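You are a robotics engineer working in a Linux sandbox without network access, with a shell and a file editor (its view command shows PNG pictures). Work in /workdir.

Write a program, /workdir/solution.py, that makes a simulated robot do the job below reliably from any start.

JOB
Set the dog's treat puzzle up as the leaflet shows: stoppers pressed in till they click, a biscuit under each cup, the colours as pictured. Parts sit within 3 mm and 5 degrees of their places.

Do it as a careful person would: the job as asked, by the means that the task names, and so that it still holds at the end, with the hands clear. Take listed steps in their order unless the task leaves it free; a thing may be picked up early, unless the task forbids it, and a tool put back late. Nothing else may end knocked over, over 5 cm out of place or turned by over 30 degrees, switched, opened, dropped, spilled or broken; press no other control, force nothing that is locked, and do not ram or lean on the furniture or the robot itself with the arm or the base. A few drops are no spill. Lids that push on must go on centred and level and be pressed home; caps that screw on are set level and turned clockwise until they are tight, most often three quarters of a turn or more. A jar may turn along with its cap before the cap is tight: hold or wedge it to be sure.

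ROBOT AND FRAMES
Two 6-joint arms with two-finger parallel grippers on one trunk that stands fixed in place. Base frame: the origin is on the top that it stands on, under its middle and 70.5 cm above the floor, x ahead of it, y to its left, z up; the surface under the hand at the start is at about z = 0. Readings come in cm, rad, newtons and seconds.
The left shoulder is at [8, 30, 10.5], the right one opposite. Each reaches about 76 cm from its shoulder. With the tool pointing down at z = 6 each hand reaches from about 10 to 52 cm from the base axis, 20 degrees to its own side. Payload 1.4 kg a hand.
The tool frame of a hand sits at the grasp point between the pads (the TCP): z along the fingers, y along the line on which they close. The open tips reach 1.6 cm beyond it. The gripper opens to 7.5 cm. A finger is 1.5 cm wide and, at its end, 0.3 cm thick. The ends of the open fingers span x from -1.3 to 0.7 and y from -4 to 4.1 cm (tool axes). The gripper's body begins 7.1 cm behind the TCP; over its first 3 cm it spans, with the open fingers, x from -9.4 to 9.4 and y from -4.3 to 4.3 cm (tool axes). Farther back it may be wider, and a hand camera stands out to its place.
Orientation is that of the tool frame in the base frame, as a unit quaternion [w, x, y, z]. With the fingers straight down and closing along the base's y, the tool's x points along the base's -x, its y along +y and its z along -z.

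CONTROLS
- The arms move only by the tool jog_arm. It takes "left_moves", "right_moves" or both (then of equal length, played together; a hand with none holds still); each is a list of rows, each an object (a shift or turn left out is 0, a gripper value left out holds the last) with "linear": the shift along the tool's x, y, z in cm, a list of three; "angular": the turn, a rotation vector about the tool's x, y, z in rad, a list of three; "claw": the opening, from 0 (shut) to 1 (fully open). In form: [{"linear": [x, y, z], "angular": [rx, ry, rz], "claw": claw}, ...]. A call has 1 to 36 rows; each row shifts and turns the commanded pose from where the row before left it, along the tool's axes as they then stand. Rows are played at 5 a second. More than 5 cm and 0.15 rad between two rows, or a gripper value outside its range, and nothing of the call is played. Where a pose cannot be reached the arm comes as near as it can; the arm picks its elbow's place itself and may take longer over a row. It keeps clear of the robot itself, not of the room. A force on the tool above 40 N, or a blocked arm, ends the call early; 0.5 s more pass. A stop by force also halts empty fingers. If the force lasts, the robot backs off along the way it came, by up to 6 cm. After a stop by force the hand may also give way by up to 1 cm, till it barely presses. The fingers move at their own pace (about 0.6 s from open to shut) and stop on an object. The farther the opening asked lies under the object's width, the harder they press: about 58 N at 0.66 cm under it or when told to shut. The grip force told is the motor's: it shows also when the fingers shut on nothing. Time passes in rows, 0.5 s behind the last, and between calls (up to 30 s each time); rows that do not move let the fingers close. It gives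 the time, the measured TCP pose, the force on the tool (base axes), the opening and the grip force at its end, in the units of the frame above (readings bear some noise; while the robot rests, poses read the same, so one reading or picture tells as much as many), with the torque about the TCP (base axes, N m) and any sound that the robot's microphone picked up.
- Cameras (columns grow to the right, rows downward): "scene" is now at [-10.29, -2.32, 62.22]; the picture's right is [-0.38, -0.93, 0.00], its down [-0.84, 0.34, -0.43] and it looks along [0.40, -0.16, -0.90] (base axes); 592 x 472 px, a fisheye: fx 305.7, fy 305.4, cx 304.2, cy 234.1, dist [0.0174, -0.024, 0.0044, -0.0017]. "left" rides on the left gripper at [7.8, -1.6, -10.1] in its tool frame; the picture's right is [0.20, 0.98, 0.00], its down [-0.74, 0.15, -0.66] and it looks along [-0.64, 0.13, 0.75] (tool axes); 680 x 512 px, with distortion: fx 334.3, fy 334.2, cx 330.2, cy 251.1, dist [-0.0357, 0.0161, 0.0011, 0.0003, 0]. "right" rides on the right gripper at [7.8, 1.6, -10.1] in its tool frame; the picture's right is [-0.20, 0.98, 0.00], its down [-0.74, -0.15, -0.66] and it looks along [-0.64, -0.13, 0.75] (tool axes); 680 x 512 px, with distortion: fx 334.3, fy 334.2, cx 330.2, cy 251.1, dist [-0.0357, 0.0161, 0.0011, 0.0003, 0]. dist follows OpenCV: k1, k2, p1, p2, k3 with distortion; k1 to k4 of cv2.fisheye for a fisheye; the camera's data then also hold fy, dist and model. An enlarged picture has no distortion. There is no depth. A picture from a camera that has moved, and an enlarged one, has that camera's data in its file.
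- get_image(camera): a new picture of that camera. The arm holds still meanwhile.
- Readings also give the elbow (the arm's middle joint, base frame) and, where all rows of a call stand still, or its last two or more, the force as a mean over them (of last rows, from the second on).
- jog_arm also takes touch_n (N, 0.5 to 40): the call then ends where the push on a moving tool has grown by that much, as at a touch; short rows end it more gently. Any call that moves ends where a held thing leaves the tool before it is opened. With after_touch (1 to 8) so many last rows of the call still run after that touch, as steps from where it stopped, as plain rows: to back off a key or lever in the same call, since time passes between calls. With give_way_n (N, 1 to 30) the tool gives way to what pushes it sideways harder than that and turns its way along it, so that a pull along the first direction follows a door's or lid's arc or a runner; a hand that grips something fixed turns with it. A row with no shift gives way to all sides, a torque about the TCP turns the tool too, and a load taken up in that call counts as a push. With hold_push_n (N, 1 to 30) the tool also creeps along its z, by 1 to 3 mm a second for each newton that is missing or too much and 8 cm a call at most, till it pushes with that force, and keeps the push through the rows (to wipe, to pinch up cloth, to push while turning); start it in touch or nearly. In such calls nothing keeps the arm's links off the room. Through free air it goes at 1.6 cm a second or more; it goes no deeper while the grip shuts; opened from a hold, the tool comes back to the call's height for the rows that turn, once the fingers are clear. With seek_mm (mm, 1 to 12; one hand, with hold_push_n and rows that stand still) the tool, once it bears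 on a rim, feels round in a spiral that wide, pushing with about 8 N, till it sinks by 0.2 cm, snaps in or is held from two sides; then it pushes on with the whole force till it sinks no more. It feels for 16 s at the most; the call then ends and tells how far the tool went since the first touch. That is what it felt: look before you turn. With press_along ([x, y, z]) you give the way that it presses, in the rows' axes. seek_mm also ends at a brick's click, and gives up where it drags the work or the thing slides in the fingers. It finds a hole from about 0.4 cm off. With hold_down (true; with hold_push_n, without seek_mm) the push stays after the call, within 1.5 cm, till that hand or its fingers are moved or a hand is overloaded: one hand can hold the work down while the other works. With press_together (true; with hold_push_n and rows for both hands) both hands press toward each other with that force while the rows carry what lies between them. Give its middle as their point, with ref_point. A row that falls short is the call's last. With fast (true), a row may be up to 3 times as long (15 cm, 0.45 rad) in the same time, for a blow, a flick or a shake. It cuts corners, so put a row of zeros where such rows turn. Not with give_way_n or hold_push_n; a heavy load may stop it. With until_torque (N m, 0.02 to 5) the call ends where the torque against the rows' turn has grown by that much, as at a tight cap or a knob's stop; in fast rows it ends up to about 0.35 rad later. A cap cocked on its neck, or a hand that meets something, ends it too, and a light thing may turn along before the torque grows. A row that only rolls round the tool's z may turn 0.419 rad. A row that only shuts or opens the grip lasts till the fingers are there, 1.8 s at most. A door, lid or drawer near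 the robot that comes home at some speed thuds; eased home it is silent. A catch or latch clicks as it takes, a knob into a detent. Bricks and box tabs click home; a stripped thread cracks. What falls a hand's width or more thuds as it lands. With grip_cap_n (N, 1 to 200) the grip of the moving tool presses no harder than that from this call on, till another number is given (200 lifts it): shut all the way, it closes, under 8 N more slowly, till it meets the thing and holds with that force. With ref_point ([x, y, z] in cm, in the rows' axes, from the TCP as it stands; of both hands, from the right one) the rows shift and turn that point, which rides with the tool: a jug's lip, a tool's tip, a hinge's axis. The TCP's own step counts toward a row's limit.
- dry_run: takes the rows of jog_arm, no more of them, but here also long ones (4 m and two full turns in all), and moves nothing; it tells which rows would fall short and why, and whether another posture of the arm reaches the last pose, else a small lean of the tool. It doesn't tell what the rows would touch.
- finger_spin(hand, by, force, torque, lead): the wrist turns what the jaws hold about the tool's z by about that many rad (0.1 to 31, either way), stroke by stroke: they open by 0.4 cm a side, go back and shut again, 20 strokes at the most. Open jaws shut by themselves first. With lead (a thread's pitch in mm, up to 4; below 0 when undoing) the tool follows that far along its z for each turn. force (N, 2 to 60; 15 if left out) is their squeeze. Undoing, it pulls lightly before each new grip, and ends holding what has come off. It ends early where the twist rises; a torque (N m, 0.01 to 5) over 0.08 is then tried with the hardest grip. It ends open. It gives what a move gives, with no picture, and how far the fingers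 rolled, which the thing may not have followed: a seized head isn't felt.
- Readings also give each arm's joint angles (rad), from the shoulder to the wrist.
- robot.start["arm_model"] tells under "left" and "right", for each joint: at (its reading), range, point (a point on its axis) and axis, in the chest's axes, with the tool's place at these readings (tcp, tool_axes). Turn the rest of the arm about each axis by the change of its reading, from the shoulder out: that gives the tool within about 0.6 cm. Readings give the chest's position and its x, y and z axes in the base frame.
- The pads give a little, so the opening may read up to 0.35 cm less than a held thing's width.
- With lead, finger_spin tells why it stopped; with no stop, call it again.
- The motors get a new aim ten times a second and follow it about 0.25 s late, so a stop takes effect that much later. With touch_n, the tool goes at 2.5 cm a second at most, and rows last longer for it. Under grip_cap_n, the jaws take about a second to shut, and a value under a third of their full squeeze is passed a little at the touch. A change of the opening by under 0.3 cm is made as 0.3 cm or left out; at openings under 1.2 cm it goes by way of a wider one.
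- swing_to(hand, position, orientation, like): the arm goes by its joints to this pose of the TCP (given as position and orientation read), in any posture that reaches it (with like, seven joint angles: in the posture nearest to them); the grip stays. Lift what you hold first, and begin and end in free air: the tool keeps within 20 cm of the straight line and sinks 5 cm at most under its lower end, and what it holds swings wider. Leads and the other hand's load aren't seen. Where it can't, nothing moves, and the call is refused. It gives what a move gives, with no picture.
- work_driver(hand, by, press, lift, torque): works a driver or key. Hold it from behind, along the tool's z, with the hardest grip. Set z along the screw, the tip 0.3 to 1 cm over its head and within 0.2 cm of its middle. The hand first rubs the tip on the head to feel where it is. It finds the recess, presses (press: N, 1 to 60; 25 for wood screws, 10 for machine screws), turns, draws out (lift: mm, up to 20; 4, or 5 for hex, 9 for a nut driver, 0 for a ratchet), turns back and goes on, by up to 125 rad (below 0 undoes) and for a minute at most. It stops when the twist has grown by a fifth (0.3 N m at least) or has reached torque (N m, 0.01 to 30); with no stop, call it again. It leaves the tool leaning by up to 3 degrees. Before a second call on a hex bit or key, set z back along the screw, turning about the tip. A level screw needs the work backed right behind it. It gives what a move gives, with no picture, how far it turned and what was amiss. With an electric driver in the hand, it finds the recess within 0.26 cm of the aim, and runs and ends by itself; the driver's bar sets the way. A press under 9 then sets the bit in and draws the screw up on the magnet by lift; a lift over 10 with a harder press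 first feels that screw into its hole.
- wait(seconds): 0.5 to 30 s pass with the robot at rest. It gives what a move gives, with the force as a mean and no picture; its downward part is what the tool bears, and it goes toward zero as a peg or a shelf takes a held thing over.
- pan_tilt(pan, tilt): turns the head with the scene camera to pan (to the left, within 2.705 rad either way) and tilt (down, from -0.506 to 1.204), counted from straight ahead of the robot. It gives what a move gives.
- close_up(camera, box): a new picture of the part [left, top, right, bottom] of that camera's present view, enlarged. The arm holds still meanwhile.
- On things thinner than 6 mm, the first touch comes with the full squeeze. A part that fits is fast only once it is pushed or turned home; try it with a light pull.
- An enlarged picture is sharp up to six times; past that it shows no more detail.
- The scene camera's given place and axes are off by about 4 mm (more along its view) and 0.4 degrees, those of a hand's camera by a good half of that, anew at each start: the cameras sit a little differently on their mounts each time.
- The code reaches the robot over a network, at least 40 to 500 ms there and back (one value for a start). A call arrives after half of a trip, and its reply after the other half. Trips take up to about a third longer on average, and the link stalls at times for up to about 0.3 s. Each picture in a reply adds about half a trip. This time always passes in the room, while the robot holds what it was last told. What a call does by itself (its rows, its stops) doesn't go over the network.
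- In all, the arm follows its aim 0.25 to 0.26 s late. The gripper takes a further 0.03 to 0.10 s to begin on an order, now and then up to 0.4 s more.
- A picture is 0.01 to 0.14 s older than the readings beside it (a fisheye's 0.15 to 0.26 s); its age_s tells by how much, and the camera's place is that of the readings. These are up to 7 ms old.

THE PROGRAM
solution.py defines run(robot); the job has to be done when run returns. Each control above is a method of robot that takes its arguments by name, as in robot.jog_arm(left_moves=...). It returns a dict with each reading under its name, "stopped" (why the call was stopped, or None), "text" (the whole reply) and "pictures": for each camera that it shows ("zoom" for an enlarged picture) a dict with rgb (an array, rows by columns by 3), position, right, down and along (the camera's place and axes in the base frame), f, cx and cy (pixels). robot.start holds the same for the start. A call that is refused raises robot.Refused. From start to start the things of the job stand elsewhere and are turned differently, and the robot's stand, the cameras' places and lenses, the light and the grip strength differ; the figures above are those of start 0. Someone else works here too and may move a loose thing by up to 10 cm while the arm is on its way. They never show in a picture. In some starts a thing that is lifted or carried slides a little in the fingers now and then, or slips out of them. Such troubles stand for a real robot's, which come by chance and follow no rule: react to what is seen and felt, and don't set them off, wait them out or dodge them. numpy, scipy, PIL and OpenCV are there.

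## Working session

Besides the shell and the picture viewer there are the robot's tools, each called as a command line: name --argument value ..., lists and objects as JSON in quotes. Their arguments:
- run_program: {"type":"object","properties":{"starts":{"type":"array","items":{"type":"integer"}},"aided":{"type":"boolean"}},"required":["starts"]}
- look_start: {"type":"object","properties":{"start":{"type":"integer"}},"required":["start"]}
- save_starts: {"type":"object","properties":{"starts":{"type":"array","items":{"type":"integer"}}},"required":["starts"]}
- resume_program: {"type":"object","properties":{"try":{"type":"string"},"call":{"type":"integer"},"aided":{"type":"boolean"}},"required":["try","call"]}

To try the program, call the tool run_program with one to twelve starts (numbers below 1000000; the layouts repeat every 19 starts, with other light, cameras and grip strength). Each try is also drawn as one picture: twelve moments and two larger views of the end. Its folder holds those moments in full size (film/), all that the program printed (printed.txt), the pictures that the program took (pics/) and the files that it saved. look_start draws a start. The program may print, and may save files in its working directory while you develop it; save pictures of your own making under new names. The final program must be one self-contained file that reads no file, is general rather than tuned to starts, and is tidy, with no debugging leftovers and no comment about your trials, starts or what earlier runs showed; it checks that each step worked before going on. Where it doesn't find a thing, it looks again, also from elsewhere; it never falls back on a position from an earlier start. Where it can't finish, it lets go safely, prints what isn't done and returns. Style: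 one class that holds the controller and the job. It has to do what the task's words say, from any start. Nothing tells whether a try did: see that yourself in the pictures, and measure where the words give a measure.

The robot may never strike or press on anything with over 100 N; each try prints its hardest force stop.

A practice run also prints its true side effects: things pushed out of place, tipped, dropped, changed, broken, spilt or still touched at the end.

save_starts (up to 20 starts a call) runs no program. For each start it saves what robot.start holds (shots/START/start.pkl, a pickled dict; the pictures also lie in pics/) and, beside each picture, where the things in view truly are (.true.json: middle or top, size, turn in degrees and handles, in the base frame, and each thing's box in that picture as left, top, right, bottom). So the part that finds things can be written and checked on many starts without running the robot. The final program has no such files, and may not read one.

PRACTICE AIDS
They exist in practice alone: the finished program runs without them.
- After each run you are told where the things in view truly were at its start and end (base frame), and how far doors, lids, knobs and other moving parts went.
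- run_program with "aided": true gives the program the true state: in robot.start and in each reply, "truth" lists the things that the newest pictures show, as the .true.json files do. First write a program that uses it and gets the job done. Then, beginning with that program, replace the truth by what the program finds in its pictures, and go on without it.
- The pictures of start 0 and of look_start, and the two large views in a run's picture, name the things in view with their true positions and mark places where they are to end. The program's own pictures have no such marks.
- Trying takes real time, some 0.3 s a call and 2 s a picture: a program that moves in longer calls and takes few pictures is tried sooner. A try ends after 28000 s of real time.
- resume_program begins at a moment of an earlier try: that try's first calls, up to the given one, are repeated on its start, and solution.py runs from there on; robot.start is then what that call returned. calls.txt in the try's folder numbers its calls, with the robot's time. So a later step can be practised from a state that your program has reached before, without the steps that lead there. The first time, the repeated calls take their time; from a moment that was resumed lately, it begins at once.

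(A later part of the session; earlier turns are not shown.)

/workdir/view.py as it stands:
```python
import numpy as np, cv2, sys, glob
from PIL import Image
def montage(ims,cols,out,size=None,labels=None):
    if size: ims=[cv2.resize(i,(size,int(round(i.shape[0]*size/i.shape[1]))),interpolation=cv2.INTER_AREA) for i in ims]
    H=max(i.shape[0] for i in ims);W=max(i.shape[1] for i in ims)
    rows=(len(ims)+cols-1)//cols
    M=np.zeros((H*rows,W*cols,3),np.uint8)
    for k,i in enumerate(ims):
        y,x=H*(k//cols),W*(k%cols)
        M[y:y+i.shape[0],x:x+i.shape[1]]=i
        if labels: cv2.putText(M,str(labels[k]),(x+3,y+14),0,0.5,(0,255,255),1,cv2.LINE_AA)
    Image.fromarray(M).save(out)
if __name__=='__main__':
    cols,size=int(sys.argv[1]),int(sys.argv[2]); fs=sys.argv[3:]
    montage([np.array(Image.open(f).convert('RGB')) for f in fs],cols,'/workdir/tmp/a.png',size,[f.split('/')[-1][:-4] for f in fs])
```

```bash
cd /workdir && cat src/a_geom.py
```

```text
"""Sets up the dog's treat puzzle in the leaflet's order: uprights, bottles, stoppers, biscuits, cups.

Lengths are in cm and poses are 4x4 matrices. Every part has a solid model. Its pose is measured by
fitting the model's edges to a picture; a held part and its seat are measured in the same picture,
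so the errors of the arm and of the camera's mount drop out of the last correction.
"""
from itertools import permutations
from types import SimpleNamespace

import cv2
import numpy as np
from scipy.optimize import least_squares
from scipy.spatial import ConvexHull
from scipy.spatial.transform import Rotation

X, Y, Z = np.eye(3)
DEG = np.pi / 180


# ---------------------------------------------------------------- poses

def pose(rotation=None, position=(0, 0, 0)):
    T = np.eye(4)
    if rotation is not None:
        T[:3, :3] = rotation
    T[:3, 3] = position
    return T


def from_axes(axes, position):
    u, _, vt = np.linalg.svd(np.transpose(axes))
    return pose(u @ vt, position)


def shift(x=0.0, y=0.0, z=0.0):
    return pose(None, (x, y, z))


def turn(vector):
    """The pose that turns about the origin by a rotation vector."""
    return pose(cv2.Rodrigues(np.asarray(vector, float))[0])


def turn_about(point, vector):
    return shift(*point) @ turn(vector) @ shift(*-np.asarray(point))


def inverse(T):
    return pose(T[:3, :3].T, -T[:3, :3].T @ T[:3, 3])


def carry(T, points):
    return np.asarray(points, float) @ T[:3, :3].T + T[:3, 3]


def rotvec(T):
    return Rotation.from_matrix(T[:3, :3]).as_rotvec()


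def unit(v):
    v = np.asarray(v, float)
    return v / np.maximum(np.linalg.norm(v, axis=-1, keepdims=True), 1e-9)


def heading(T):
    """Direction of a pose's x axis seen from above, in degrees."""
    return np.degrees(np.arctan2(T[1, 0], T[0, 0]))


def tilt(T):
    """Angle between a pose's z axis and the vertical, in degrees."""
    return np.degrees(np.arccos(np.clip(T[2, 2], -1, 1)))


def wrap(degrees, period=360):
    return (degrees + period / 2) % period - period / 2


def level(position, yaw=0.0):
    return shift(*position) @ turn(Z * yaw * DEG)


def tool_pose(position, yaw, lean):
    """Fingers down, leaning by `lean` degrees towards the heading `yaw` and closing across it."""
    return level(position, yaw) @ turn(Y * (180 - lean) * DEG)


def between(A, B, share):
    start, end = A[:3, 3], B[:3, 3]
    rotation = A[:3, :3] @ turn(rotvec(inverse(A) @ B) * share)[:3, :3]
    return pose(rotation, start + (end - start) * share)


def difference(A, B):
    """Shift and turn (base axes) that lead from pose A to pose B."""
    return np.r_[B[:3, 3] - A[:3, 3], rotvec(B @ inverse(A))]


def distance(A, B):
    return np.linalg.norm(B[:3, 3] - A[:3, 3])


def angle(A, B):
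    return np.degrees(np.linalg.norm(rotvec(B @ inverse(A))))


# ---------------------------------------------------------------- solid models
# An edge sample is a row: point, tangent, and the normals of the two faces that meet there.

def line_samples(a, b, normal_a, normal_b, step=0.2):
    a, b = np.asarray(a, float), np.asarray(b, float)
    count = max(1, int(round(np.linalg.norm(b - a) / step)))
    points = a + np.outer((np.arange(count) + 0.5) / count, b - a)
    return np.hstack([points, np.tile(np.r_[unit(b - a), normal_a, normal_b], (count, 1))])


def circle(count):
    angles = np.arange(count) * 2 * np.pi / count
    return np.c_[np.cos(angles), np.sin(angles), np.zeros(count)]


def ring_samples(centre, radius, slope_a, slope_b, count=48):
    """A level circle; a slope is the (radial, upward) normal of an adjoining face."""
    radial = circle(count)
    normals = [radial * out + Z * up for out, up in (slope_a, slope_b)]
    return np.hstack([np.asarray(centre) + radius * radial, np.cross(Z, radial)] + normals)


def rim(centre, radius):
    """The edge of a round hole in a level face."""
    return ring_samples(centre, radius, (0, 1), (-0.2, -1), max(24, int(24 * radius)))


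def moved_samples(T, samples):
    rows = samples.reshape(-1, 4, 3) @ T[:3, :3].T
    rows[:, 0] += T[:3, 3]
    return rows.reshape(-1, 12)


def core_of(corners, count=40):
    """Points spread through the inside of a convex solid."""
    mixes = np.random.default_rng(0).dirichlet(np.full(len(corners), 1.5 / len(corners)), count)
    return 0.8 * mixes @ corners + 0.2 * corners.mean(0)


def hull(points, step=0.2):
    """A convex solid with flat faces."""
    points = np.asarray(points, float)
    mesh = ConvexHull(points)
    edges = []
    for i, neighbours in enumerate(mesh.neighbors):
        for j in neighbours[neighbours > i]:
            normal_a, normal_b = mesh.equations[i, :3], mesh.equations[j, :3]
            if normal_a @ normal_b < 0.995:
                a, b = np.intersect1d(mesh.simplices[i], mesh.simplices[j])
                edges.append(line_samples(points[a], points[b], normal_a, normal_b, step))
    planes = np.unique(mesh.equations.round(5), axis=0)
    return SimpleNamespace(planes=planes, edges=np.vstack(edges), corners=points, core=core_of(points),
                           profile=None, slopes=None, frame=np.eye(4))


def stack(*layers, step=0.2):
    """The hull of level rectangles, each given as (z, x from, x to, y from, y to)."""
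    return hull([(x, y, z) for z, x0, x1, y0, y1 in layers for x in (x0, x1) for y in (y0, y1)], step)


def lathe(*profile):
    """A convex solid of revolution about the z axis, from (radius, height) pairs."""
    profile = np.asarray(profile, float)
    slopes = [(0, -1)] + [unit([dz, -dr]) for dr, dz in np.diff(profile, axis=0)] + [(0, 1)]
    rings = [ring_samples(Z * z, r, slopes[i], slopes[i + 1], max(16, int(24 * r)))
             for i, (r, z) in enumerate(profile)]
    corners = np.vstack([r * circle(16) + Z * z for r, z in profile])
    planes = np.unique(ConvexHull(corners).equations.round(5), axis=0)
    return SimpleNamespace(planes=planes, edges=np.vstack(rings), corners=corners, core=core_of(corners),
                           profile=profile, slopes=slopes[1:-1], frame=np.eye(4))


def moved(T, solid):
    return SimpleNamespace(planes=solid.planes @ inverse(T), edges=moved_samples(T, solid.edges),
                           corners=carry(T, solid.corners), core=carry(T, solid.core),
                           profile=solid.profile, slopes=solid.slopes, frame=T @ solid.frame)


def lathe_outline(solid, eye):
    """The lines along which a solid of revolution curves away from the eye."""
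    eye = carry(inverse(solid.frame), eye)
    away, direction = np.hypot(eye[0], eye[1]), np.arctan2(eye[1], eye[0])
    lines = [np.zeros((0, 12))]
    for (r0, z0), (r1, z1), (out, up) in zip(solid.profile, solid.profile[1:], solid.slopes):
        cosine = (r0 - up * (eye[2] - z0) / out) / max(away, 1e-6)
        for side in (-1, 1) if abs(cosine) < 1 else ():
            radial = carry(turn(Z * (direction + side * np.arccos(cosine))), X)
            a, b, normal = radial * r0 + Z * z0, radial * r1 + Z * z1, radial * out + Z * up
            towards = 0.1 * unit(eye - a)
            lines.append(line_samples(a, b, normal + towards, normal - towards))
    return moved_samples(solid.frame, np.vstack(lines))


def shape(solids, colours=(), rims=(), blur=0.03, **facts):
    """A thing made of convex solids, with the rims of its holes; `blur` is how unsure its outline is."""
    points = np.vstack([solid.edges[::3, :3] for solid in solids] + [solid.corners for solid in solids])
    middle = (points.min(0) + points.max(0)) / 2
    return SimpleNamespace(solids=solids, colours=colours, rims=np.vstack([np.zeros((0, 12)), *rims]), blur=blur,
                           points=points, middle=middle, radius=np.linalg.norm(points - middle, axis=1).max(), **facts)


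def clearance(bodies, obstacles, enough=3.0):
    """The least distance between two lists of (shape, pose); negative where they overlap."""
    least = enough
    for a, place_a in bodies:
        for b, place_b in obstacles:
            a_in_b = inverse(place_b) @ place_a
            for inner, outer, T in (a, b, a_in_b), (b, a, inverse(a_in_b)):
                points = carry(T, inner.points)
                points = points[np.linalg.norm(points - outer.middle, axis=1) < outer.radius + least]
                if len(points) == 0:
                    break
                least = min(least, *(-depth_in(solid, points).max() for solid in outer.solids))
    return least


def hidden_by(solid, points, eye, margin):
    """Which points have the solid, grown by the margin, between them and the eye."""
    start = points @ solid.planes[:, :3].T + solid.planes[:, 3] - margin
    rate = (eye - points) @ solid.planes[:, :3].T
    at = -start / np.where(np.abs(rate) < 1e-9, 1e-9, rate)
    enter = np.where(rate <= -1e-9, at, 0).max(axis=1, initial=0)
    leave = np.where(rate > -1e-9, at, 1).min(axis=1, initial=1)
    return enter < leave


def depth_in(solid, points):
    """How far points lie inside a solid; outside it, minus a lower bound of their distance."""
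    return -(points @ solid.planes[:, :3].T + solid.planes[:, 3]).max(axis=-1)


def hidden_by_others(points, eye, others):
    hidden, rays = np.zeros(len(points), bool), unit(points - eye)
    for other, place in others:
        back = inverse(place)
        near = np.linalg.norm(np.cross(rays, carry(place, other.middle) - eye), axis=1) < other.radius + other.blur
        for solid in other.solids if near.any() else ():
            hidden[near] |= hidden_by(solid, carry(back, points[near]), carry(back, eye), other.blur)
    return hidden


def visible_edges(part, T, eye):
    """The part's edge samples that the eye sees, which lie on its outline, and their solids' numbers."""
    local_eye = carry(inverse(T), eye)
    groups = []
    for solid in part.solids:
        samples = solid.edges
        if solid.profile is not None:
            samples = np.vstack([samples, lathe_outline(solid, local_eye)])
        for other in part.solids:
            if other is not solid:
                samples = samples[depth_in(other, samples[:, :3]) < -0.015]
        groups.append(samples)
    groups[0] = np.vstack([groups[0], part.rims])
    samples = np.vstack(groups)
    owner = np.repeat(np.arange(len(groups)), [len(group) for group in groups])
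    sight = local_eye - samples[:, :3]
    front_a, front_b = (samples[:, 6:9] * sight).sum(1) > 0, (samples[:, 9:] * sight).sum(1) > 0
    seen, outline = front_a | front_b, front_a ^ front_b
    for solid in part.solids:
        seen[seen] = ~hidden_by(solid, samples[seen, :3], local_eye, -0.02)
    return samples[seen], outline[seen], owner[seen]


# ---------------------------------------------------------------- pictures

def make_view(picture):
    """A picture with its camera; `T` is the camera's pose."""
    rgb = np.ascontiguousarray(picture["rgb"][..., :3], np.float32)
    return SimpleNamespace(
        smooth=cv2.GaussianBlur(rgb, (0, 0), 0.7), hiders=[],
        T=from_axes([picture["right"], picture["down"], picture["along"]], picture["position"]),
        size=np.array(rgb.shape[1::-1]), f=np.array([picture["f"], picture.get("fy", picture["f"])]),
        centre=np.array([picture["cx"], picture["cy"]]), fisheye=picture.get("model") == "fisheye",
        dist=np.asarray(picture.get("dist", np.zeros(5)), float))


def project(view, points):
    """Pixels of points in the base frame; points behind the camera land far outside the picture."""
    local = carry(inverse(view.T), points)
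    depth = np.maximum(local[..., 2], 1e-3)
    x, y, k = local[..., 0] / depth, local[..., 1] / depth, view.dist
    r2 = x * x + y * y
    if view.fisheye:
        radius = np.sqrt(r2) + 1e-9
        theta = np.arctan(radius)
        gain = theta / radius * np.polyval([k[3], k[2], k[1], k[0], 1], theta * theta)
        x, y = x * gain, y * gain
    else:
        r2 = np.minimum(r2, 2.5)
        gain = 1 + r2 * (k[0] + r2 * (k[1] + r2 * k[4]))
        skew = 2 * np.clip(k[2] * y + k[3] * x, -0.1, 0.1)
        x, y = x * (gain + skew) + k[3] * r2, y * (gain + skew) + k[2] * r2
    return np.stack([x, y], -1) * view.f + view.centre


def in_picture(view, pixels, margin=3):
    return ((pixels > margin) & (pixels < view.size - 1 - margin)).all(-1)


def sample(image, pixels):
    """The image's values at pixels, given as an array of any shape that ends in 2."""
    flat = np.clip(pixels.reshape(-1, 2), -10, 5000).astype(np.float32)
    count = len(flat)
    flat = np.vstack([flat, np.zeros((256 - count % 256, 2), np.float32)]).reshape(-1, 256, 2)
    values = cv2.remap(image, flat, None, cv2.INTER_LINEAR, borderMode=cv2.BORDER_REPLICATE)
    return values.reshape(-1, *image.shape[2:])[:count].reshape(pixels.shape[:-1] + image.shape[2:])


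def chroma(rgb):
    """Colour without brightness: a point in the plane whose angle is the hue; grey lies at 0."""
    rgb = np.asarray(rgb, float)
    return rgb @ np.array([[1, 0], [-0.5, 0.866], [-0.5, -0.866]]) / (rgb.sum(-1, keepdims=True) + 20)


def likeness(colours, reference, slack=1.0):
    """1 where colours have the reference's chroma, falling quickly with hue and slowly with saturation."""
    size = np.linalg.norm(reference, axis=-1)
    along = unit(reference + 1e-6)
    offset = chroma(colours) - reference
    saturation = (offset * along).sum(-1) / (0.05 + 0.4 * size)
    hue = (offset * along[..., ::-1] * [1, -1]).sum(-1) / (0.035 + 0.03 * size)
    return np.exp(-0.5 * (saturation ** 2 + hue ** 2) / slack ** 2)


def resemblance(colours, rgb):
    """How like a colour the colours are, allowing for light and shade."""
    brightness = np.log((np.sum(colours, axis=-1) + 20) / np.sum(rgb, axis=-1))
    return likeness(colours, chroma(rgb)) * np.exp(-0.5 * (brightness / 0.55) ** 2)


def in_sight(view, points, others):
    hidden = hidden_by_others(points, view.T[:3, 3], [*others, *view.hiders])
    return in_picture(view, project(view, points)) & ~hidden


def seen_colours(view, points, others=()):
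    """The picture's colours at those of the points that it shows."""
    return sample(view.smooth, project(view, points[in_sight(view, points, others)]))


def edge_candidates(view, part, T, others, reach):
    """For each visible edge sample, the likeliest colour steps across it within `reach` cm."""
    samples, outline, owner = visible_edges(part, T, view.T[:3, 3])
    keep = in_sight(view, carry(T, samples[:, :3]), others)
    if (keep & outline).sum() < 3:
        return None
    sight = keep[outline].mean()
    samples, outline, owner = samples[keep], outline[keep], owner[keep]
    placed = moved_samples(T, samples)
    points = placed[:, :3]
    pixels = project(view, points)
    along = unit(project(view, points + 0.01 * placed[:, 3:6]) - pixels)
    across = along[:, ::-1] * [1, -1]
    outward = project(view, points + 0.01 * (placed[:, 6:9] + placed[:, 9:])) - pixels
    across *= np.where((outward * across).sum(1) < 0, -1, 1)[:, None]
    scale = view.f[0] / np.median(np.linalg.norm(points - view.T[:3, 3], axis=1))
    span = max(2.5, reach * scale)
    step = max(0.5, span / 30)
    offsets = np.arange(-np.ceil(span / step) - 2, np.ceil(span / step) + 3) * step
    line = pixels[:, None] + offsets[:, None] * across[:, None]
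    profile = sum(sample(view.smooth, line + side * along[:, None]) for side in (-2, 0, 2)) / 3
    slope = np.linalg.norm(profile[:, 2:] - profile[:, :-2], axis=2)
    peaks = np.where((slope[:, 1:-1] > slope[:, :-2]) & (slope[:, 1:-1] >= slope[:, 2:]), slope[:, 1:-1], 0)
    best = np.argsort(-peaks, axis=1)[:, :5]
    before, top, after = (np.take_along_axis(slope, best + i, 1) for i in range(3))
    refinement = np.clip(0.5 * (before - after) / np.minimum(before - 2 * top + after, -1e-6), -1, 1)
    offset = offsets[best + 2] + refinement * step
    strength = np.maximum(np.take_along_axis(peaks, best, 1) - 2, 0)
    weight = strength / (strength + 6)
    inner, outer = (sample(view.smooth, pixels[:, None] + (offset + side)[..., None] * across[:, None])
                    for side in (-2, 2))
    for number, solid in enumerate(part.solids):
        rows = outline & (owner == number)
        colours = seen_colours(view, carry(T, solid.core), others) if rows.any() else ()
        if len(colours) > 3:
            own = np.median(chroma(colours), axis=0)
            weight[rows] *= (0.2 + 0.8 * likeness(inner[rows], own, 1.5)) * (1 - 0.4 * likeness(outer[rows], own))
    weight[~outline] *= 0.3
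    return SimpleNamespace(view=view, points=samples[:, :3], outline=outline, pixels=pixels, across=across,
                           offset=offset, weight=weight, span=span, scale=scale, sight=sight)


def edge_slopes(found, T, pivot):
    """By how many pixels each sample moves across its edge for 1 cm along each of the pivot's axes."""
    points = carry(T, found.points)
    pixels = project(found.view, points)
    return np.stack([((project(found.view, points + 1e-3 * axis) - pixels) * found.across).sum(1) * 1e3
                     for axis in (T @ pivot)[:3, :3].T], 1)


def likely_shifts(found, T, pivot, spread, reach, count):
    """The shifts within reach, well apart, at which the most edge samples meet a candidate."""
    ranges = [np.linspace(-1, 1, 11) * min(reach, 3 * s) if s > reach / 12 else [0.0] for s in spread[:3]]
    shifts = np.stack(np.meshgrid(*ranges), -1).reshape(-1, 3)
    some = slice(None, None, 1 + len(found.points) // 250)
    gaps = found.offset[some, None] - (edge_slopes(found, T, pivot)[some] @ shifts.T)[..., None]
    near = np.maximum(1 - np.abs(gaps) / max(1.5, found.span / 4), 0)
    votes = (near * found.weight[some, None]).max(2).mean(0) - 0.01 * ((shifts / spread[:3]) ** 2).sum(1)
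    for _ in range(count):
        best = shifts[np.argmax(votes)]
        yield best
        votes[np.linalg.norm(shifts - best, axis=1) < 0.45 * reach] -= 1


def edge_residuals(found, T, tolerance):
    """Each sample's distance in pixels to its likeliest candidate, with that match's weight."""
    travelled = ((project(found.view, carry(T, found.points)) - found.pixels) * found.across).sum(1)
    gaps = found.offset - travelled[:, None]
    weights = found.weight / (1 + (gaps / tolerance) ** 2) ** 2
    best = weights.argmax(1)[:, None]
    return np.take_along_axis(gaps, best, 1)[:, 0], np.take_along_axis(weights, best, 1)[:, 0]


def fit(view, part, guess, spread, reach, others=(), starts=None, pivot=None, tries=1):
    """Fits a part's pose to the edges in a picture, looking up to `reach` cm from the guess or `starts`.

    `spread` is how far the pose may be from the guess: three shifts (cm) and three turns (degrees)
    in the frame `pivot`, by default the part's own axes at its middle. The result's `share` tells
    how clearly the outline showed, from 0 to 1, and `sight` how much of it was in sight.
    """
    spread = np.asarray(spread, float)
    prior = 1 / np.r_[spread[:3], spread[3:] * DEG] ** 2
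    pivot = shift(*part.middle) if pivot is None else pivot
    back = inverse(pivot)

    def departure(T):
        offset = inverse(guess @ pivot) @ T @ pivot
        return np.r_[offset[:3, 3], rotvec(offset)]

    def refine(T, stages):
        while stages[-1] > 0.1:
            stages.append(stages[-1] * 0.55)
        for stage in stages + stages[-1:]:
            found = edge_candidates(view, part, T, others, stage)
            if found is None:
                return unseen
            for narrowing in (0.6, 0.45, 0.35, 0.25):
                gaps, weights = edge_residuals(found, T, max(found.span * narrowing, 0.7))
                weights = weights / (0.3 + (0.02 * found.scale) ** 2)
                slopes = edge_slopes(found, T, pivot)
                jacobian = np.hstack([slopes, np.cross(carry(back, found.points), slopes)])
                step = np.linalg.solve(np.diag(prior) + jacobian.T @ (jacobian * weights[:, None]),
                                       jacobian.T @ (gaps * weights) - prior * departure(T))
                T = T @ pivot @ shift(*step[:3]) @ turn(step[3:]) @ back
        outline = edge_residuals(found, T, 1.0 + 0.03 * found.scale)[1][found.outline]
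        score = edge_residuals(found, T, 1.0)[1].sum() / max(len(outline), 12) - 0.002 * prior @ departure(T) ** 2
        return SimpleNamespace(T=T, share=outline.sum() / max(len(outline), 12), sight=found.sight, score=score)

    unseen = SimpleNamespace(T=guess, share=0.0, sight=0.0, score=-np.inf)
    results = [unseen]
    for start in starts or [guess]:
        first = edge_candidates(view, part, start, others, reach)
        for offset in likely_shifts(first, start, pivot, spread, reach, tries) if first else ():
            results.append(refine(start @ pivot @ shift(*offset) @ back, [reach * (0.6 if tries == 1 else 0.35)]))
    return max(results, key=lambda result: result.score)


def colour_match(view, part, T, others=()):
    """How well the picture has the part's colour where its bulk would be, from 0 to 1."""
    core = np.vstack([solid.core for solid, colour in zip(part.solids, part.colours) if colour == part.colours[0]])
    colours = seen_colours(view, carry(T, core), others)
    return np.percentile(resemblance(colours, part.colours[0]), 65) if len(colours) > 5 else 0.0


def search(view, part, attitudes, places, count):
    """The likeliest poses of a part in a picture: one of the attitudes, shifted to one of the places."""
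    palette = list(dict.fromkeys(part.colours))
    alike = np.dstack([resemblance(view.smooth, colour) for colour in palette]).astype(np.float32)
    likely = cv2.blur(alike[..., 0], (15, 15))
    eye, poses, scores = view.T[:3, 3], [], []
    for attitude in attitudes:
        pixels = project(view, places + carry(attitude, part.middle))
        spots = places[in_picture(view, pixels) & (sample(likely, pixels) > 0.2)]
        tiles = np.unique(spots // 12, axis=0, return_inverse=True)[1].ravel()
        for tile in (spots[tiles == number] for number in np.unique(tiles)):
            samples, outline, owner = visible_edges(part, attitude, eye - tile.mean(0))
            some = np.flatnonzero(outline)[::1 + outline.sum() // 60]
            samples = moved_samples(attitude, samples[some])
            across = unit(np.cross(samples[:, 3:6], samples[:, :3] + tile.mean(0) - eye))
            across *= part.grain * np.sign((across * (samples[:, 6:9] + samples[:, 9:])).sum(1))[:, None]
            inner, outer = (project(view, tile[:, None] + samples[:, :3] + side * across) for side in (-1, 1))
            own = np.s_[:, np.arange(len(some)), np.array([palette.index(part.colours[i]) for i in owner[some]], int)]
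            step = np.linalg.norm(sample(view.smooth, inner) - sample(view.smooth, outer), axis=-1)
            edge = step / (step + 25) * sample(alike, inner)[own] * (1 - 0.5 * sample(alike, outer)[own])
            score = (edge * in_picture(view, outer)).sum(1) / max(len(some), 1)
            best = np.argsort(-score)[:60]
            poses += [shift(*place) @ attitude for place in tile[best]]
            scores += list(score[best])
    chosen = []
    for i in np.argsort(scores)[::-1]:
        if len(chosen) == count or scores[i] < 0.1:
            break
        if all(np.linalg.norm(carry(poses[i], part.middle) - carry(T, part.middle)) > 2 for T in chosen):
            chosen.append(poses[i])
    return chosen
```

```bash
cd /workdir && cat src/b_parts.py src/c_arm.py src/z_dev.py; cat build.sh resume.py lg.sh show.py
```

```text
# ---------------------------------------------------------------- the puzzle's parts
# The board's x axis points from its wells to its mortises. A part's origin is the middle of its underside,
# but a bottle's lies between its pins.

WOOD, WHITE = (205, 165, 105), (225, 224, 220)
BOARD_TOP, TRAY_FLOOR = 2.4, 0.4
COLUMNS = (8.3, 0.0, -8.3)
MORTISES = [shift(5, y, 0.9) for y in COLUMNS]
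CRADLES = [shift(5, y, 13.15) for y in (4.15, -4.15)]
WELLS = [shift(-5, y, 1.9) for y in COLUMNS]
HOLLOWS = [shift(-5, y, 1.52) for y in COLUMNS]
MOUTH = shift(z=1.19)
PAD = np.array([-0.3, 0, 0.9])


def upright_solids():
    solids = [[(1.5, -2, 2, -0.8, 0.8), (11.85, -2, 2, -0.8, 0.8)],
              [(0, -1.37, 1.37, -0.67, 0.67), (0.13, -1.5, 1.5, -0.8, 0.8), (1.5, -1.5, 1.5, -0.8, 0.8)]]
    prong = (11.85, 0.47, 2), (13.4, 0.47, 2), (13.8, 0.685, 2), (14.2, 0.9, 1.6)
    solids += [[(z, side * inner, side * outer, -0.8, 0.8) for z, inner, outer in prong] for side in (-1, 1)]
    return [stack(*layers) for layers in solids]


def pin_solids(side):
    collar, pin = lathe((0.8, 1.9), (0.8, 3.08), (0.66, 3.22)), lathe((0.4, 3.22), (0.4, 3.86), (0.26, 4))
    return [moved(turn(X * side * 90 * DEG), solid) for solid in (collar, pin)]


def board_rims():
    corners = np.array([(1.55, 0.85), (-1.55, 0.85), (-1.55, -0.85), (1.55, -0.85)])
    for y in COLUMNS:
        yield rim((-5, y, BOARD_TOP), 2.72)
        for a, b in zip(corners, np.roll(corners, 1, axis=0)):
            inward = np.r_[-0.2 * unit(a + b), -1]
            yield line_samples(np.r_[a + (5, y), BOARD_TOP], np.r_[b + (5, y), BOARD_TOP], Z, inward, 0.15)


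def board_with(items):
    """The board with these parts in their seats, as one shape."""
    slab = stack((0, -9.2, 9.2, -12.5, 12.5), (BOARD_TOP, -9.2, 9.2, -12.5, 12.5), step=0.4)
    solids = [slab] + [moved(item.seat, solid) for item in items for solid in item.kind.solids]
    colours = [(235, 195, 130)] + [colour for item in items for colour in item.kind.colours]
    return shape(solids, colours, board_rims(), name="board", grain=0.5)


def grasps(*kinds):
    """Ways to hold a part, from (turn about it, height of the pads, its width there, dislike)."""
    return [SimpleNamespace(T=tool_pose(Z * height, yaw, lean) @ shift(*-PAD), width=width,
                            cost=dislike + ((lean - 22) / 12) ** 2)
            for yaw, height, width, dislike in kinds for lean in (15, 22, 29, 36, 43)]


def part(name, solids, colours, rims=(), **facts):
    """A loose part. `period` is the turn after which it looks the same, `force` the grip on it and `push` the
    most that it is pushed home with. It can first touch its seat from `entry` above; it is carried to `hover`."""
    return shape(solids, colours, rims, name=name, grain=0.3, **facts)


def cup(name, colour):
    solids = [lathe((2.5, 0), (2.61, 0.11), (2.61, 0.8), (2.0, 3.4), (1.2, 3.9)),
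              lathe((1.2, 3.9), (1.2, 5.5), (1.0, 5.7))]
    return part(name, solids, [colour] * 2, period=15, grasps=grasps((0, 5.0, 2.4, 0)),
                printed=0.65 * np.array(colour), force=18, push=4, entry=0.5, hover=3.5)


BOARD = board_with([])
LEAFLET = shape([stack((0, 0, 19, -21, 21), (26.4, 14.5, 14.6, -21, 21), step=0.8)], [(185, 183, 175)],
                name="leaflet", grain=0.8)
PAGE = np.array([unit((14.5, 0, 26.4)), Y, (0, 0, 0)])
PICTURED_WELLS = np.array([(2.2, y, 4.05) for y in (-12.2, -15.3, -18.3)])
UPRIGHT = part("upright", upright_solids(), [WOOD] * 4, period=180, grasps=grasps((0, 9.5, 1.6, 0), (90, 10.5, 4.0, 6)),
               force=55, push=8, entry=1.5, hover=3.5)
BOTTLE = part("bottle", [lathe((1.92, -6.66), (2.1, -6.48), (2.1, 1.84)), *pin_solids(1), *pin_solids(-1)],
              [(205, 122, 52)] + [WHITE] * 4, [rim(Z * 1.84, 1.74)], period=180,
              grasps=grasps((90, 0.65, 4.2, 0), (60, 0.85, 4.2, 0), (120, 0.85, 4.2, 0), (0, 1.8, 4.2, 3)),
              force=25, push=4, entry=2.75, hover=5.0)
STOPPER = part("stopper", [lathe((2.16, 0.65), (2.16, 1.76), (1.96, 1.96)), lathe((1.58, 0), (1.7, 0.18), (1.7, 0.65))],
               [WHITE] * 2, [rim(Z * 1.96, 0.7)], period=15, grasps=grasps((0, 1.6, 4.3, 0)),
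               force=50, push=32, entry=0.65, hover=2.8)
BISCUIT = part("biscuit", [lathe((1.2, 0), (1.45, 0.25), (1.45, 1.55), (1.2, 1.8))], [(135, 88, 58)], period=15,
               grasps=grasps((0, 1.45, 2.9, 0)), force=5, push=0, entry=0.4, hover=2.8)
CUPS = [cup("red cup", (180, 60, 50)), cup("yellow cup", (215, 185, 70)), cup("blue cup", (60, 100, 165))]
KIT = [UPRIGHT] * 3 + [BOTTLE] * 2 + [STOPPER] * 2 + [BISCUIT] * 3 + CUPS


def table_places(x_range, y_range, z, step):
    return np.stack(np.meshgrid(np.arange(*x_range, step), np.arange(*y_range, step), [z]), -1).reshape(-1, 3)


# ---------------------------------------------------------------- the arms
# Joint angles `q` are the true ones: the readings plus the `offsets` that calibration finds.
# It also finds `base`, the shift from the arm's own frame to the one that the head's camera sees.

STIFFNESS = np.array([7800, 7800, 7800, 1000, 1000, 900])  # N cm per rad


def gripper(gap, side):
    """A hand in its tool frame: fingers, their carriage, body and wrist; given its side, also its camera."""
    solids = []
    for finger in (-1, 1):
        tip, knee, root = [(z, x, 0.58, finger * gap / 2, finger * (gap / 2 + thickness))
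                           for z, x, thickness in ((1.51, -0.62, 0.28), (-0.85, -2.47, 0.65), (-5.5, -6.87, 2.6))]
        solids += [stack(tip, knee, step=0.1), stack(knee, root)]
    half = max(4.5, gap / 2 + 3)
    blocks = [(-5.5, -9, -9.6, 0.65, -half, half), (-9, -15, -7.3, -1.5, -2.9, 2.9), (-15, -22, -9, 1, -4, 4)]
    if side:
        blocks.append((-9.3, -12.7, 6.9, 10.3, -1.7 * side - 1.5, -1.7 * side + 1.5))
    solids += [stack((z0, *outline), (z1, *outline), step=0.5) for z0, z1, *outline in blocks]
    return shape(solids, blur=0.25)


def make_arm(start, name):
    model = start["arm_model"][name]
    chest = from_axes(start["chest axes"], start["chest position"])
    moving = np.linalg.norm(model["axis"], axis=1) > 0.5
    axes = unit(np.array(model["axis"])[moving]) @ chest[:3, :3].T
    points = carry(chest, np.array(model["point"])[moving])
    at = np.array(model["at"])[moving]
    arm = SimpleNamespace(name=name, side=1 if name == "left" else -1, moving=moving, axes=axes, points=points, at=at,
                          limits=np.array(model["range"])[moving].T, offsets=np.zeros(6), base=np.zeros(3), q=at,
                          home=chest @ from_axes(model["tool_axes"], model["tcp"]), held=None, parked=False)
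    arm.read_mount = arm.mount = inverse(read_tool(start, name)) @ make_view(start["pictures"][name]).T
    return arm


def read_tool(reply, name):
    rotation = Rotation.from_quat(np.roll(reply[name + "_orientation"], -1))
    return pose(rotation.as_matrix(), reply[name + "_position"])


def forward(arm, q):
    """The tool's pose at these joint angles, and its Jacobian."""
    T, axes, points = np.eye(4), np.zeros((6, 3)), np.zeros((6, 3))
    for i, change in enumerate(q - arm.at):
        axes[i], points[i] = T[:3, :3] @ arm.axes[i], carry(T, arm.points[i])
        rotation = cv2.Rodrigues(arm.axes[i] * change)[0]
        T = T @ pose(rotation, arm.points[i] - rotation @ arm.points[i])
    T = T @ arm.home
    return T, np.hstack([np.cross(axes, T[:3, 3] - points), axes]).T


def joints_at(arm, read, joints):
    """The true joint angles for a read tool pose, which is more exact than the read `joints`."""
    for _ in range(2):
        now, jacobian = forward(arm, joints)
        joints = joints + np.linalg.lstsq(jacobian, difference(now, read), rcond=1e-4)[0]
    return joints + arm.offsets


def tool_at(arm, q=None):
    return shift(*arm.base) @ forward(arm, arm.q if q is None else q)[0]


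def fit_errors(arm, sightings):
    """The joints' offsets and the base's shift that explain pairs of joint readings and true tool poses."""
    def misfit(errors):
        tools = [shift(*errors[6:]) @ forward(arm, joints + errors[:6] * DEG)[0] for joints, _ in sightings]
        gaps = [difference(tool, true) / np.repeat([0.12, 0.3 * DEG], 3) for tool, (_, true) in zip(tools, sightings)]
        return np.r_[np.ravel(gaps), errors / (1.5, 1.5, 2, 3, 3, 3, 2, 2, 2)]

    errors = least_squares(misfit, np.zeros(9)).x
    return errors[:6] * DEG, errors[6:]


def yielding(arm, q, point):
    """How far the soft joints have to be aimed past q for each newton that a point is to push straight down."""
    tool, jacobian = forward(arm, q)
    lever = point - arm.base - tool[:3, 3]
    return jacobian.T @ np.r_[-Z, np.cross(lever, -Z)] / STIFFNESS


def bearing(arm, point):
    """The direction from the arm's base to a point, in degrees."""
    return np.degrees(np.arctan2(point[1] - arm.points[0, 1], point[0] - arm.points[0, 0]))


def solve(arm, T, q=None, margin=0.01):
    """Joint angles for a tool pose; at a joint's limit the orientation gives way, not the position."""
    if q is None:
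        swing = (bearing(arm, T[:3, 3]) - bearing(arm, arm.home[:3, 3])) * DEG * arm.axes[0, 2]
        q = np.r_[arm.at[0] + swing, arm.at[1:]]
    low, high = arm.limits + arm.offsets + [[margin], [-margin]]
    weights = np.array([1, 1, 1, 5, 5, 5])
    for _ in range(30):
        now, jacobian = forward(arm, q)
        error, jacobian = difference(shift(*arm.base) @ now, T) * weights, jacobian * weights[:, None]
        for _ in range(2):
            step = np.linalg.solve(jacobian.T @ jacobian + 0.05 * np.eye(6), jacobian.T @ error)
            jacobian = jacobian * ~((q <= low) & (step < 0) | (q >= high) & (step > 0))
        q = np.clip(q + step / max(1, np.abs(step).max() / 0.5), low, high)
        if np.abs(step).max() < 2e-5:
            break
    return q


def reaches(arm, T, q):
    tool = tool_at(arm, q)
    return distance(tool, T) < 0.1 and angle(tool, T) < 0.5


def steps_between(A, B, length, degrees):
    count = int(np.ceil(max(distance(A, B) / length, angle(A, B) / degrees, 1e-6)))
    return [between(A, B, (i + 1) / count) for i in range(count)]


def glide(arm, q, T, pace=2.0):
    """The joint path that takes the tool from q straight to T."""
    path = [q]
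    for waypoint in steps_between(tool_at(arm, q), T, pace, 4.5):
        path.append(solve(arm, waypoint, path[-1]))
    return path


def sweep(start, end):
    """The joint path that eases from one set of angles to another."""
    count = 2 + int(np.abs(end - start).max() / 0.06)
    return [start + (end - start) * share for share in 0.5 - 0.5 * np.cos(np.linspace(0, np.pi, count))]


def rows_along(arm, path):
    """Rows for jog_arm that follow a joint path."""
    poses = [tool_at(arm, path[0] - arm.offsets)]
    for q in path[1:]:
        poses += steps_between(poses[-1], tool_at(arm, q - arm.offsets), 4.5, 8)
    steps = [inverse(a) @ b for a, b in zip(poses, poses[1:])]
    return [{"linear": step[:3, 3].tolist(), "angular": rotvec(step).tolist()} for step in steps]


def post(x, y, radius, height):
    return shape([lathe((radius, 0), (radius, height))]), shift(x, y)


ROBOT = [post(6, 30, 5.5, 25), post(6, -30, 5.5, 25), post(3, 0, 4.5, 50)]


# ======== development only
import pickle, time, traceback
from PIL import Image
np.set_printoptions(precision=2, suppress=True, linewidth=200)
LOG = open("log.txt", "w")
STATE = SimpleNamespace(calls=0, fits=[], rgb={}, t=0.0, quiet=False, pics=[], draw={}, replies=[])


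def log(*a):
    print(f"[{STATE.calls}]", *a, file=LOG, flush=True)


def D6(d):
    return np.r_[d[:3], np.degrees(d[3:])]


class Proxy:
    def __init__(self, robot):
        self._r, self.start, self.Refused = robot, robot.start, robot.Refused

    def __getattr__(self, name):
        def call(**kw):
            STATE.calls += 1
            r = getattr(self._r, name)(**kw)
            STATE.replies.append((STATE.calls, name, kw, {k: v for k, v in r.items() if k not in ("pictures", "text")}))
            if r.get("pictures"):
                STATE.pics.append(STATE.calls)
            if name == "jog_arm":
                h = "left" if "left_moves" in kw else "right"
                extra = [l for l in r["text"].split("\n") if not l.startswith(("left_", "right_", "time_s", "chest", "head", "left joints", "right joints"))]
                log("jog", h, len(kw[h + "_moves"]), {k: v for k, v in kw.items() if "moves" not in k and k != "press_along"}, "t", r["time_s"], "P", r[h + "_position"], "F", r[h + "_ft_force"], "gap", r[h + "_finger_gap"], r[h + "_gripper_force"], *[e[:100 if e.startswith("stopped") else 300] for e in extra], *["KEY:" + k[:30] for k in r if not k.startswith(("left", "right", "chest", "head", "time")) and k not in ("text", "stopped", "pictures")])
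            return r
        return call


_make_view, _fit = make_view, fit


def make_view(picture):
    v = _make_view(picture)
    v.n = STATE.calls
    v.pic = {k: x for k, x in picture.items() if k != "rgb"}
    return v


def fit(view, part, guess, spread, reach, others=(), starts=None, pivot=None, tries=1):
    r = _fit(view, part, guess, spread, reach, others, starts, pivot, tries)
    views, start = [view], starts[0] if starts and len(starts) < 5 else None
    name = getattr(part, "name", "fingers")
    if not STATE.quiet:
        log("  fit", name, "share %.2f sight %.2f" % (r.share, r.sight), "col %.2f" % (colour_match(views[0], part, r.T, others) if part.colours else 0), "at", r.T[:3, 3], "yaw %.1f tilt %.1f" % (heading(r.T), tilt(r.T)), "d", D6(difference(guess if start is None else start, r.T)))
        for v in views:
            s, o, _ = visible_edges(part, r.T, v.T[:3, 3])
            k = in_sight(v, carry(r.T, s[:, :3]), others); s, o = s[k], o[k]
            STATE.draw.setdefault(v.n, []).append((project(v, carry(r.T, s[:, :3])).astype(np.float32), o, r.share))
        STATE.fits.append(dict(views=[(v.n, v.T, [(float(h.solids[2].corners[:, 1].min() * 2), T) for h, T in v.hiders]) for v in views], part=name, nsolids=len(part.solids), starts=starts, tries=tries, guess=guess, spread=spread, reach=reach, start=start, pivot=pivot, T=r.T, share=r.share,
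                               others=[(getattr(k, "name", None), T) for k, T in others]))
    return r


STATES, RESUME = {}, None
KINDS = {k.name: k for k in KIT}


class Dev(TreatPuzzle):
    def prepare(self):
        if not RESUME:
            return super().prepare()
        s = RESUME
        for arm, a in zip(self.arms, s["arms"]):
            vars(arm).update(a)
        self.note(self.first)
        self.head_mount = s["head"]
        self.board, self.leaflet = SimpleNamespace(kind=BOARD, T=s["board"]), SimpleNamespace(kind=LEAFLET, T=s["leaflet"])
        self.steps = [(KINDS[n], seat) for n, seat in s["steps"]]
        self.loose = [SimpleNamespace(kind=KINDS[n], T=T) for n, T in s["loose"]]
        self.placed = [SimpleNamespace(kind=self.steps[i][0], seat=self.steps[i][1]) for i in s["placed"]]

    def fit_in(self, kind, seat):
        start = dict(self.robot.start)
        start["pictures"] = {k: {**p, "rgb": np.zeros_like(p["rgb"])} for k, p in start["pictures"].items()}
        STATE.start = getattr(STATE, "start", start)
        STATES[STATE.calls] = dict(
            calls=STATE.calls, start=STATE.start, head=self.head_mount, board=self.board.T, leaflet=self.leaflet.T,
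            arms=[dict(offsets=a.offsets, base=a.base, mount=a.mount, parked=a.parked) for a in self.arms],
            steps=[(k.name, s) for k, s in self.steps], loose=[(i.kind.name, i.T) for i in self.loose],
            placed=[next(n for n, (k, s) in enumerate(self.steps) if k is i.kind and s is i.seat) for i in self.placed])
        log("STEP", kind.name, seat[:3, 3])
        super().fit_in(kind, seat)

    def confirm(self, view, kind, seat):
        T, goal = super().confirm(view, kind, seat)
        log("CONFIRM", kind.name, D6(difference(goal, T)))
        return T, goal

    def offset(self, arm, goal):
        o = super().offset(arm, goal)
        if o != getattr(STATE, "o", None):
            log("  OFFSET %.2f %.2f" % o, D6(difference(goal, tool_at(arm) @ arm.held.grip)))
        STATE.o = o
        return o

    def calibrate(self, arm):
        super().calibrate(arm)
        log("calibrated", arm.name, np.degrees(arm.offsets), arm.base, (inverse(arm.read_mount) @ arm.mount)[:3, 3])

    def plan(self, item, seat):
        t = time.time()
        arm, grasp = super().plan(item, seat)
        T = item.T @ grasp.T
        log("PLAN", item.kind.name, item.T[:3, 3], arm.name, "yaw %.0f lean %.0f" % (wrap(heading(T) + 180), 180 - tilt(T)), "%.1fs" % (time.time() - t))
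        return arm, grasp

    def measure(self, arm, seat, reach):
        held, goal = super().measure(arm, seat, reach)
        log("MEASURE", arm.held.kind.name, "off", D6(difference(goal, held)), "grip", D6(difference(arm.held.taken, arm.held.grip)))
        return held, goal


_print = print


def print(*a, **k):
    _print(*a, **k)
    if "file" not in k:
        log("PRINT", *a)


def run(robot):
    t = time.time()
    try:
        proxy = Proxy(robot)
        if RESUME:
            proxy.start = RESUME["start"]
            STATE.calls = RESUME["calls"]
        job = Dev(proxy)
        job.first = robot.start
        job.build()
    except Exception:
        log(traceback.format_exc())
        print(traceback.format_exc()[-200:])
    finally:
        print("calls", STATE.calls, "real %.0f s, cpu %.0f s" % (time.time() - t, time.process_time()))
        pickle.dump((STATE.fits, STATE.draw, STATE.pics), open("fits.pkl", "wb"))
        pickle.dump(STATE.replies, open("replies.pkl", "wb"))
        pickle.dump(STATES, open("states.pkl", "wb"))
#!/bin/sh
cd /workdir
cat src/a_geom.py src/b_parts.py src/c_arm.py src/d_job.py > tmp/core.py
if [ "$1" = final ]; then cp tmp/core.py solution.py; else cat tmp/core.py src/z_dev.py > solution.py; fi
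python3 -m py_compile solution.py && wc -l solution.py; rm -rf __pycache__
"""resume.py RUN CALL : builds solution.py with the state of that moment"""
import sys,glob,pickle,zlib,base64,os
run=sorted(glob.glob(f'/workdir/runs/{sys.argv[1]}*'))[-1]
S=pickle.load(open(run+'/states.pkl','rb'))
if len(sys.argv)<3: print({k:len(s['placed']) for k,s in S.items()}); sys.exit()
os.system('/workdir/build.sh')
b=base64.b64encode(zlib.compress(pickle.dumps(S[int(sys.argv[2])]))).decode()
open('/workdir/solution.py','a').write(f'\nimport zlib,base64\nRESUME=pickle.loads(zlib.decompress(base64.b64decode("{b}")))\n')
print(os.path.basename(run))
#!/bin/bash
# lg.sh run from to [pattern] : part of a log
f=$(ls -d /workdir/runs/$1* | tail -1)/log.txt
awk -v a=$2 -v b=$3 'match($0,/^\[[0-9]+\]/){n=substr($0,2,RLENGTH-2)+0; if(n>=a&&n<=b)print}' $f | grep -E "${4:-.}" | sed 's/ *\]/]/g; s/\[ */[/g; s/  */ /g' | cut -c1-${W:-210}
"""show.py run cols size n1 n2 ...  : pictures with the fits drawn in"""
import sys,glob,pickle,numpy as np,cv2
from PIL import Image
from view import montage
run=sorted(glob.glob(f'/workdir/runs/{sys.argv[1]}*'))[-1]
fits,draw,pics=pickle.load(open(run+'/fits.pkl','rb'))
files=dict(zip(pics,sorted((f for f in glob.glob(run+'/pics/*.png') if '/000_' not in f),key=lambda f:int(f.split('/')[-1].split('_')[0]))))
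ims=[];ns=[]
args=sys.argv[4:] or sorted(draw)
for a in args:
    n=int(str(a).split(':')[0]); box=[int(x) for x in str(a).split(':')[1].split(',')] if ':' in str(a) else None
    k=files[n]
    im=np.array(Image.open(k).convert('RGB')); sc=1; x0=y0=0
    if box: x0,y0,x1,y1=box; sc=int(sys.argv[3])/(x1-x0); im=cv2.resize(im[y0:y1,x0:x1],None,fx=sc,fy=sc,interpolation=cv2.INTER_CUBIC)
    for px,o,s in draw.get(n,[]):
        if s<float(__import__('os').environ.get('MIN',0)): continue
        for u,kk in zip((px-[x0,y0]+.5)*sc-.5,o):
            if abs(u).max()<3000: cv2.circle(im,(int(round(u[0]*16)),int(round(u[1]*16))),11,((0,255,0) if s>.42 else (255,0,255)) if kk else (0,90,255),-1,cv2.LINE_AA,4)
    ims.append(im);ns.append(n)
montage(ims,int(sys.argv[2]),'/workdir/tmp/a.png',int(sys.argv[3]),ns)
```

```bash
cd /workdir && ./lg.sh 022_start3 245 262; python3 show.py 022_start3 2 680 252 255
```

```text
[245] jog left 1 {} t 491.6 P [24.83, -17.14, 5.04] F [0.5, -0.2, 0.2] gap 2.86 5.6
[245] OFFSET 0.05 0.78 [-0.04 0.04 0.78 0.14 -0.18 0.08]
[246] jog left 2 {'touch_n': 6} t 492.6 P [24.89, -17.29, 4.45] F [0.6, -1.4, -0.2] gap 2.86 6.0
[246] OFFSET 0.13 0.19 [0.01 -0.12 0.19 -0.22 -0.13 -0.25]
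[247] jog left 3 {} t 493.8 P [24.91, -17.28, 4.45] F [-0.3, -0.2, 0.3] gap 3.65 0.0
[248] jog left 3 {} t 495.0 P [24.43, -15.52, 7.87] F [0.5, -0.5, 0.1] gap 3.65 0.0
[249] fit board share 0.59 sight 0.30 col 0.84 at [30.43 -9.1 0.17] yaw 0.7 tilt 0.4 d [0.23 0.12 0.03 -0.07 0.03 0.33]
[249] fit biscuit share 0.49 sight 0.51 col 0.80 at [25.43 -17.52 1.72] yaw 0.7 tilt 0.5 d [-0.1 -0.08 -0.02 0.23 0.46 -0.]
[249] CONFIRM biscuit [-0.1 -0.08 -0.02 0.23 0.46 -0.]
[249] STEP biscuit [-5. 0. 1.52]
[249] PLAN biscuit [24.73 28.75 0.36] left yaw 30 lean 22 0.7s
[250] jog left 36 {} t 504.2 P [22.84, 27.74, 14.79] F [-0.5, 0.2, 0.9] gap 4.85 0.1
[251] jog left 4 {} t 505.6 P [22.91, 27.72, 7.3] F [-0.7, -1.3, 0.9] gap 4.85 0.1
[252] fit biscuit share 0.67 sight 1.00 col 0.95 at [24.33 28.78 0.24] yaw 0.0 tilt 0.4 d [-0.39 0.03 -0.12 0.26 0.29 -0.]
[253] jog left 1 {} t 506.7 P [22.59, 27.84, 6.82] F [0.3, 0.5, -0.4] gap 4.85 0.2
[254] jog left 2 {'touch_n': 12} t 508.3 P [23.47, 28.32, 4.39] F [-0.2, -0.7, 0.7] gap 4.85 0.0
[255] fit biscuit share 0.69 sight 1.00 col 0.90 at [24.32 28.76 0.22] yaw 0.0 tilt 0.6 d [-0.02 -0.02 -0.02 0.16 0.15 -0.]
[256] jog left 2 {'touch_n': 10} t 509.9 P [23.99, 28.72, 2.65] F [0.6, -0.4, 0.9] gap 4.85 0.1
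[257] jog left 3 {'grip_cap_n': 5} t 512.9 P [23.95, 28.65, 2.49] F [0.9, -0.2, -0.2] gap 1.85 0.5 heard: crash stopped in row 3 (left hand): the held thing left the tool; the commanded pose is now the measured
[257] PRINT Setback: the fingers missed the biscuit
[258] jog left 3 {} t 514.2 P [23.95, 28.65, 2.49] F [0.1, 0.5, 0.0] gap 2.83 0.1
[259] jog left 14 {} t 517.6 P [23.93, 28.73, 22.02] F [0.0, 1.1, -2.1] gap 2.83 0.0
[260] jog left 28 {} t 523.9 P [13.55, 52.02, 22.56] F [0.7, -0.5, -0.2] gap 2.83 0.0
[262] fit board share 0.60 sight 0.67 col 0.95 at [30.44 -8.98 0.] yaw 0.5 tilt 0.0 d [-0.36 -0.18 0. 0.03 0.01 0.5]
```

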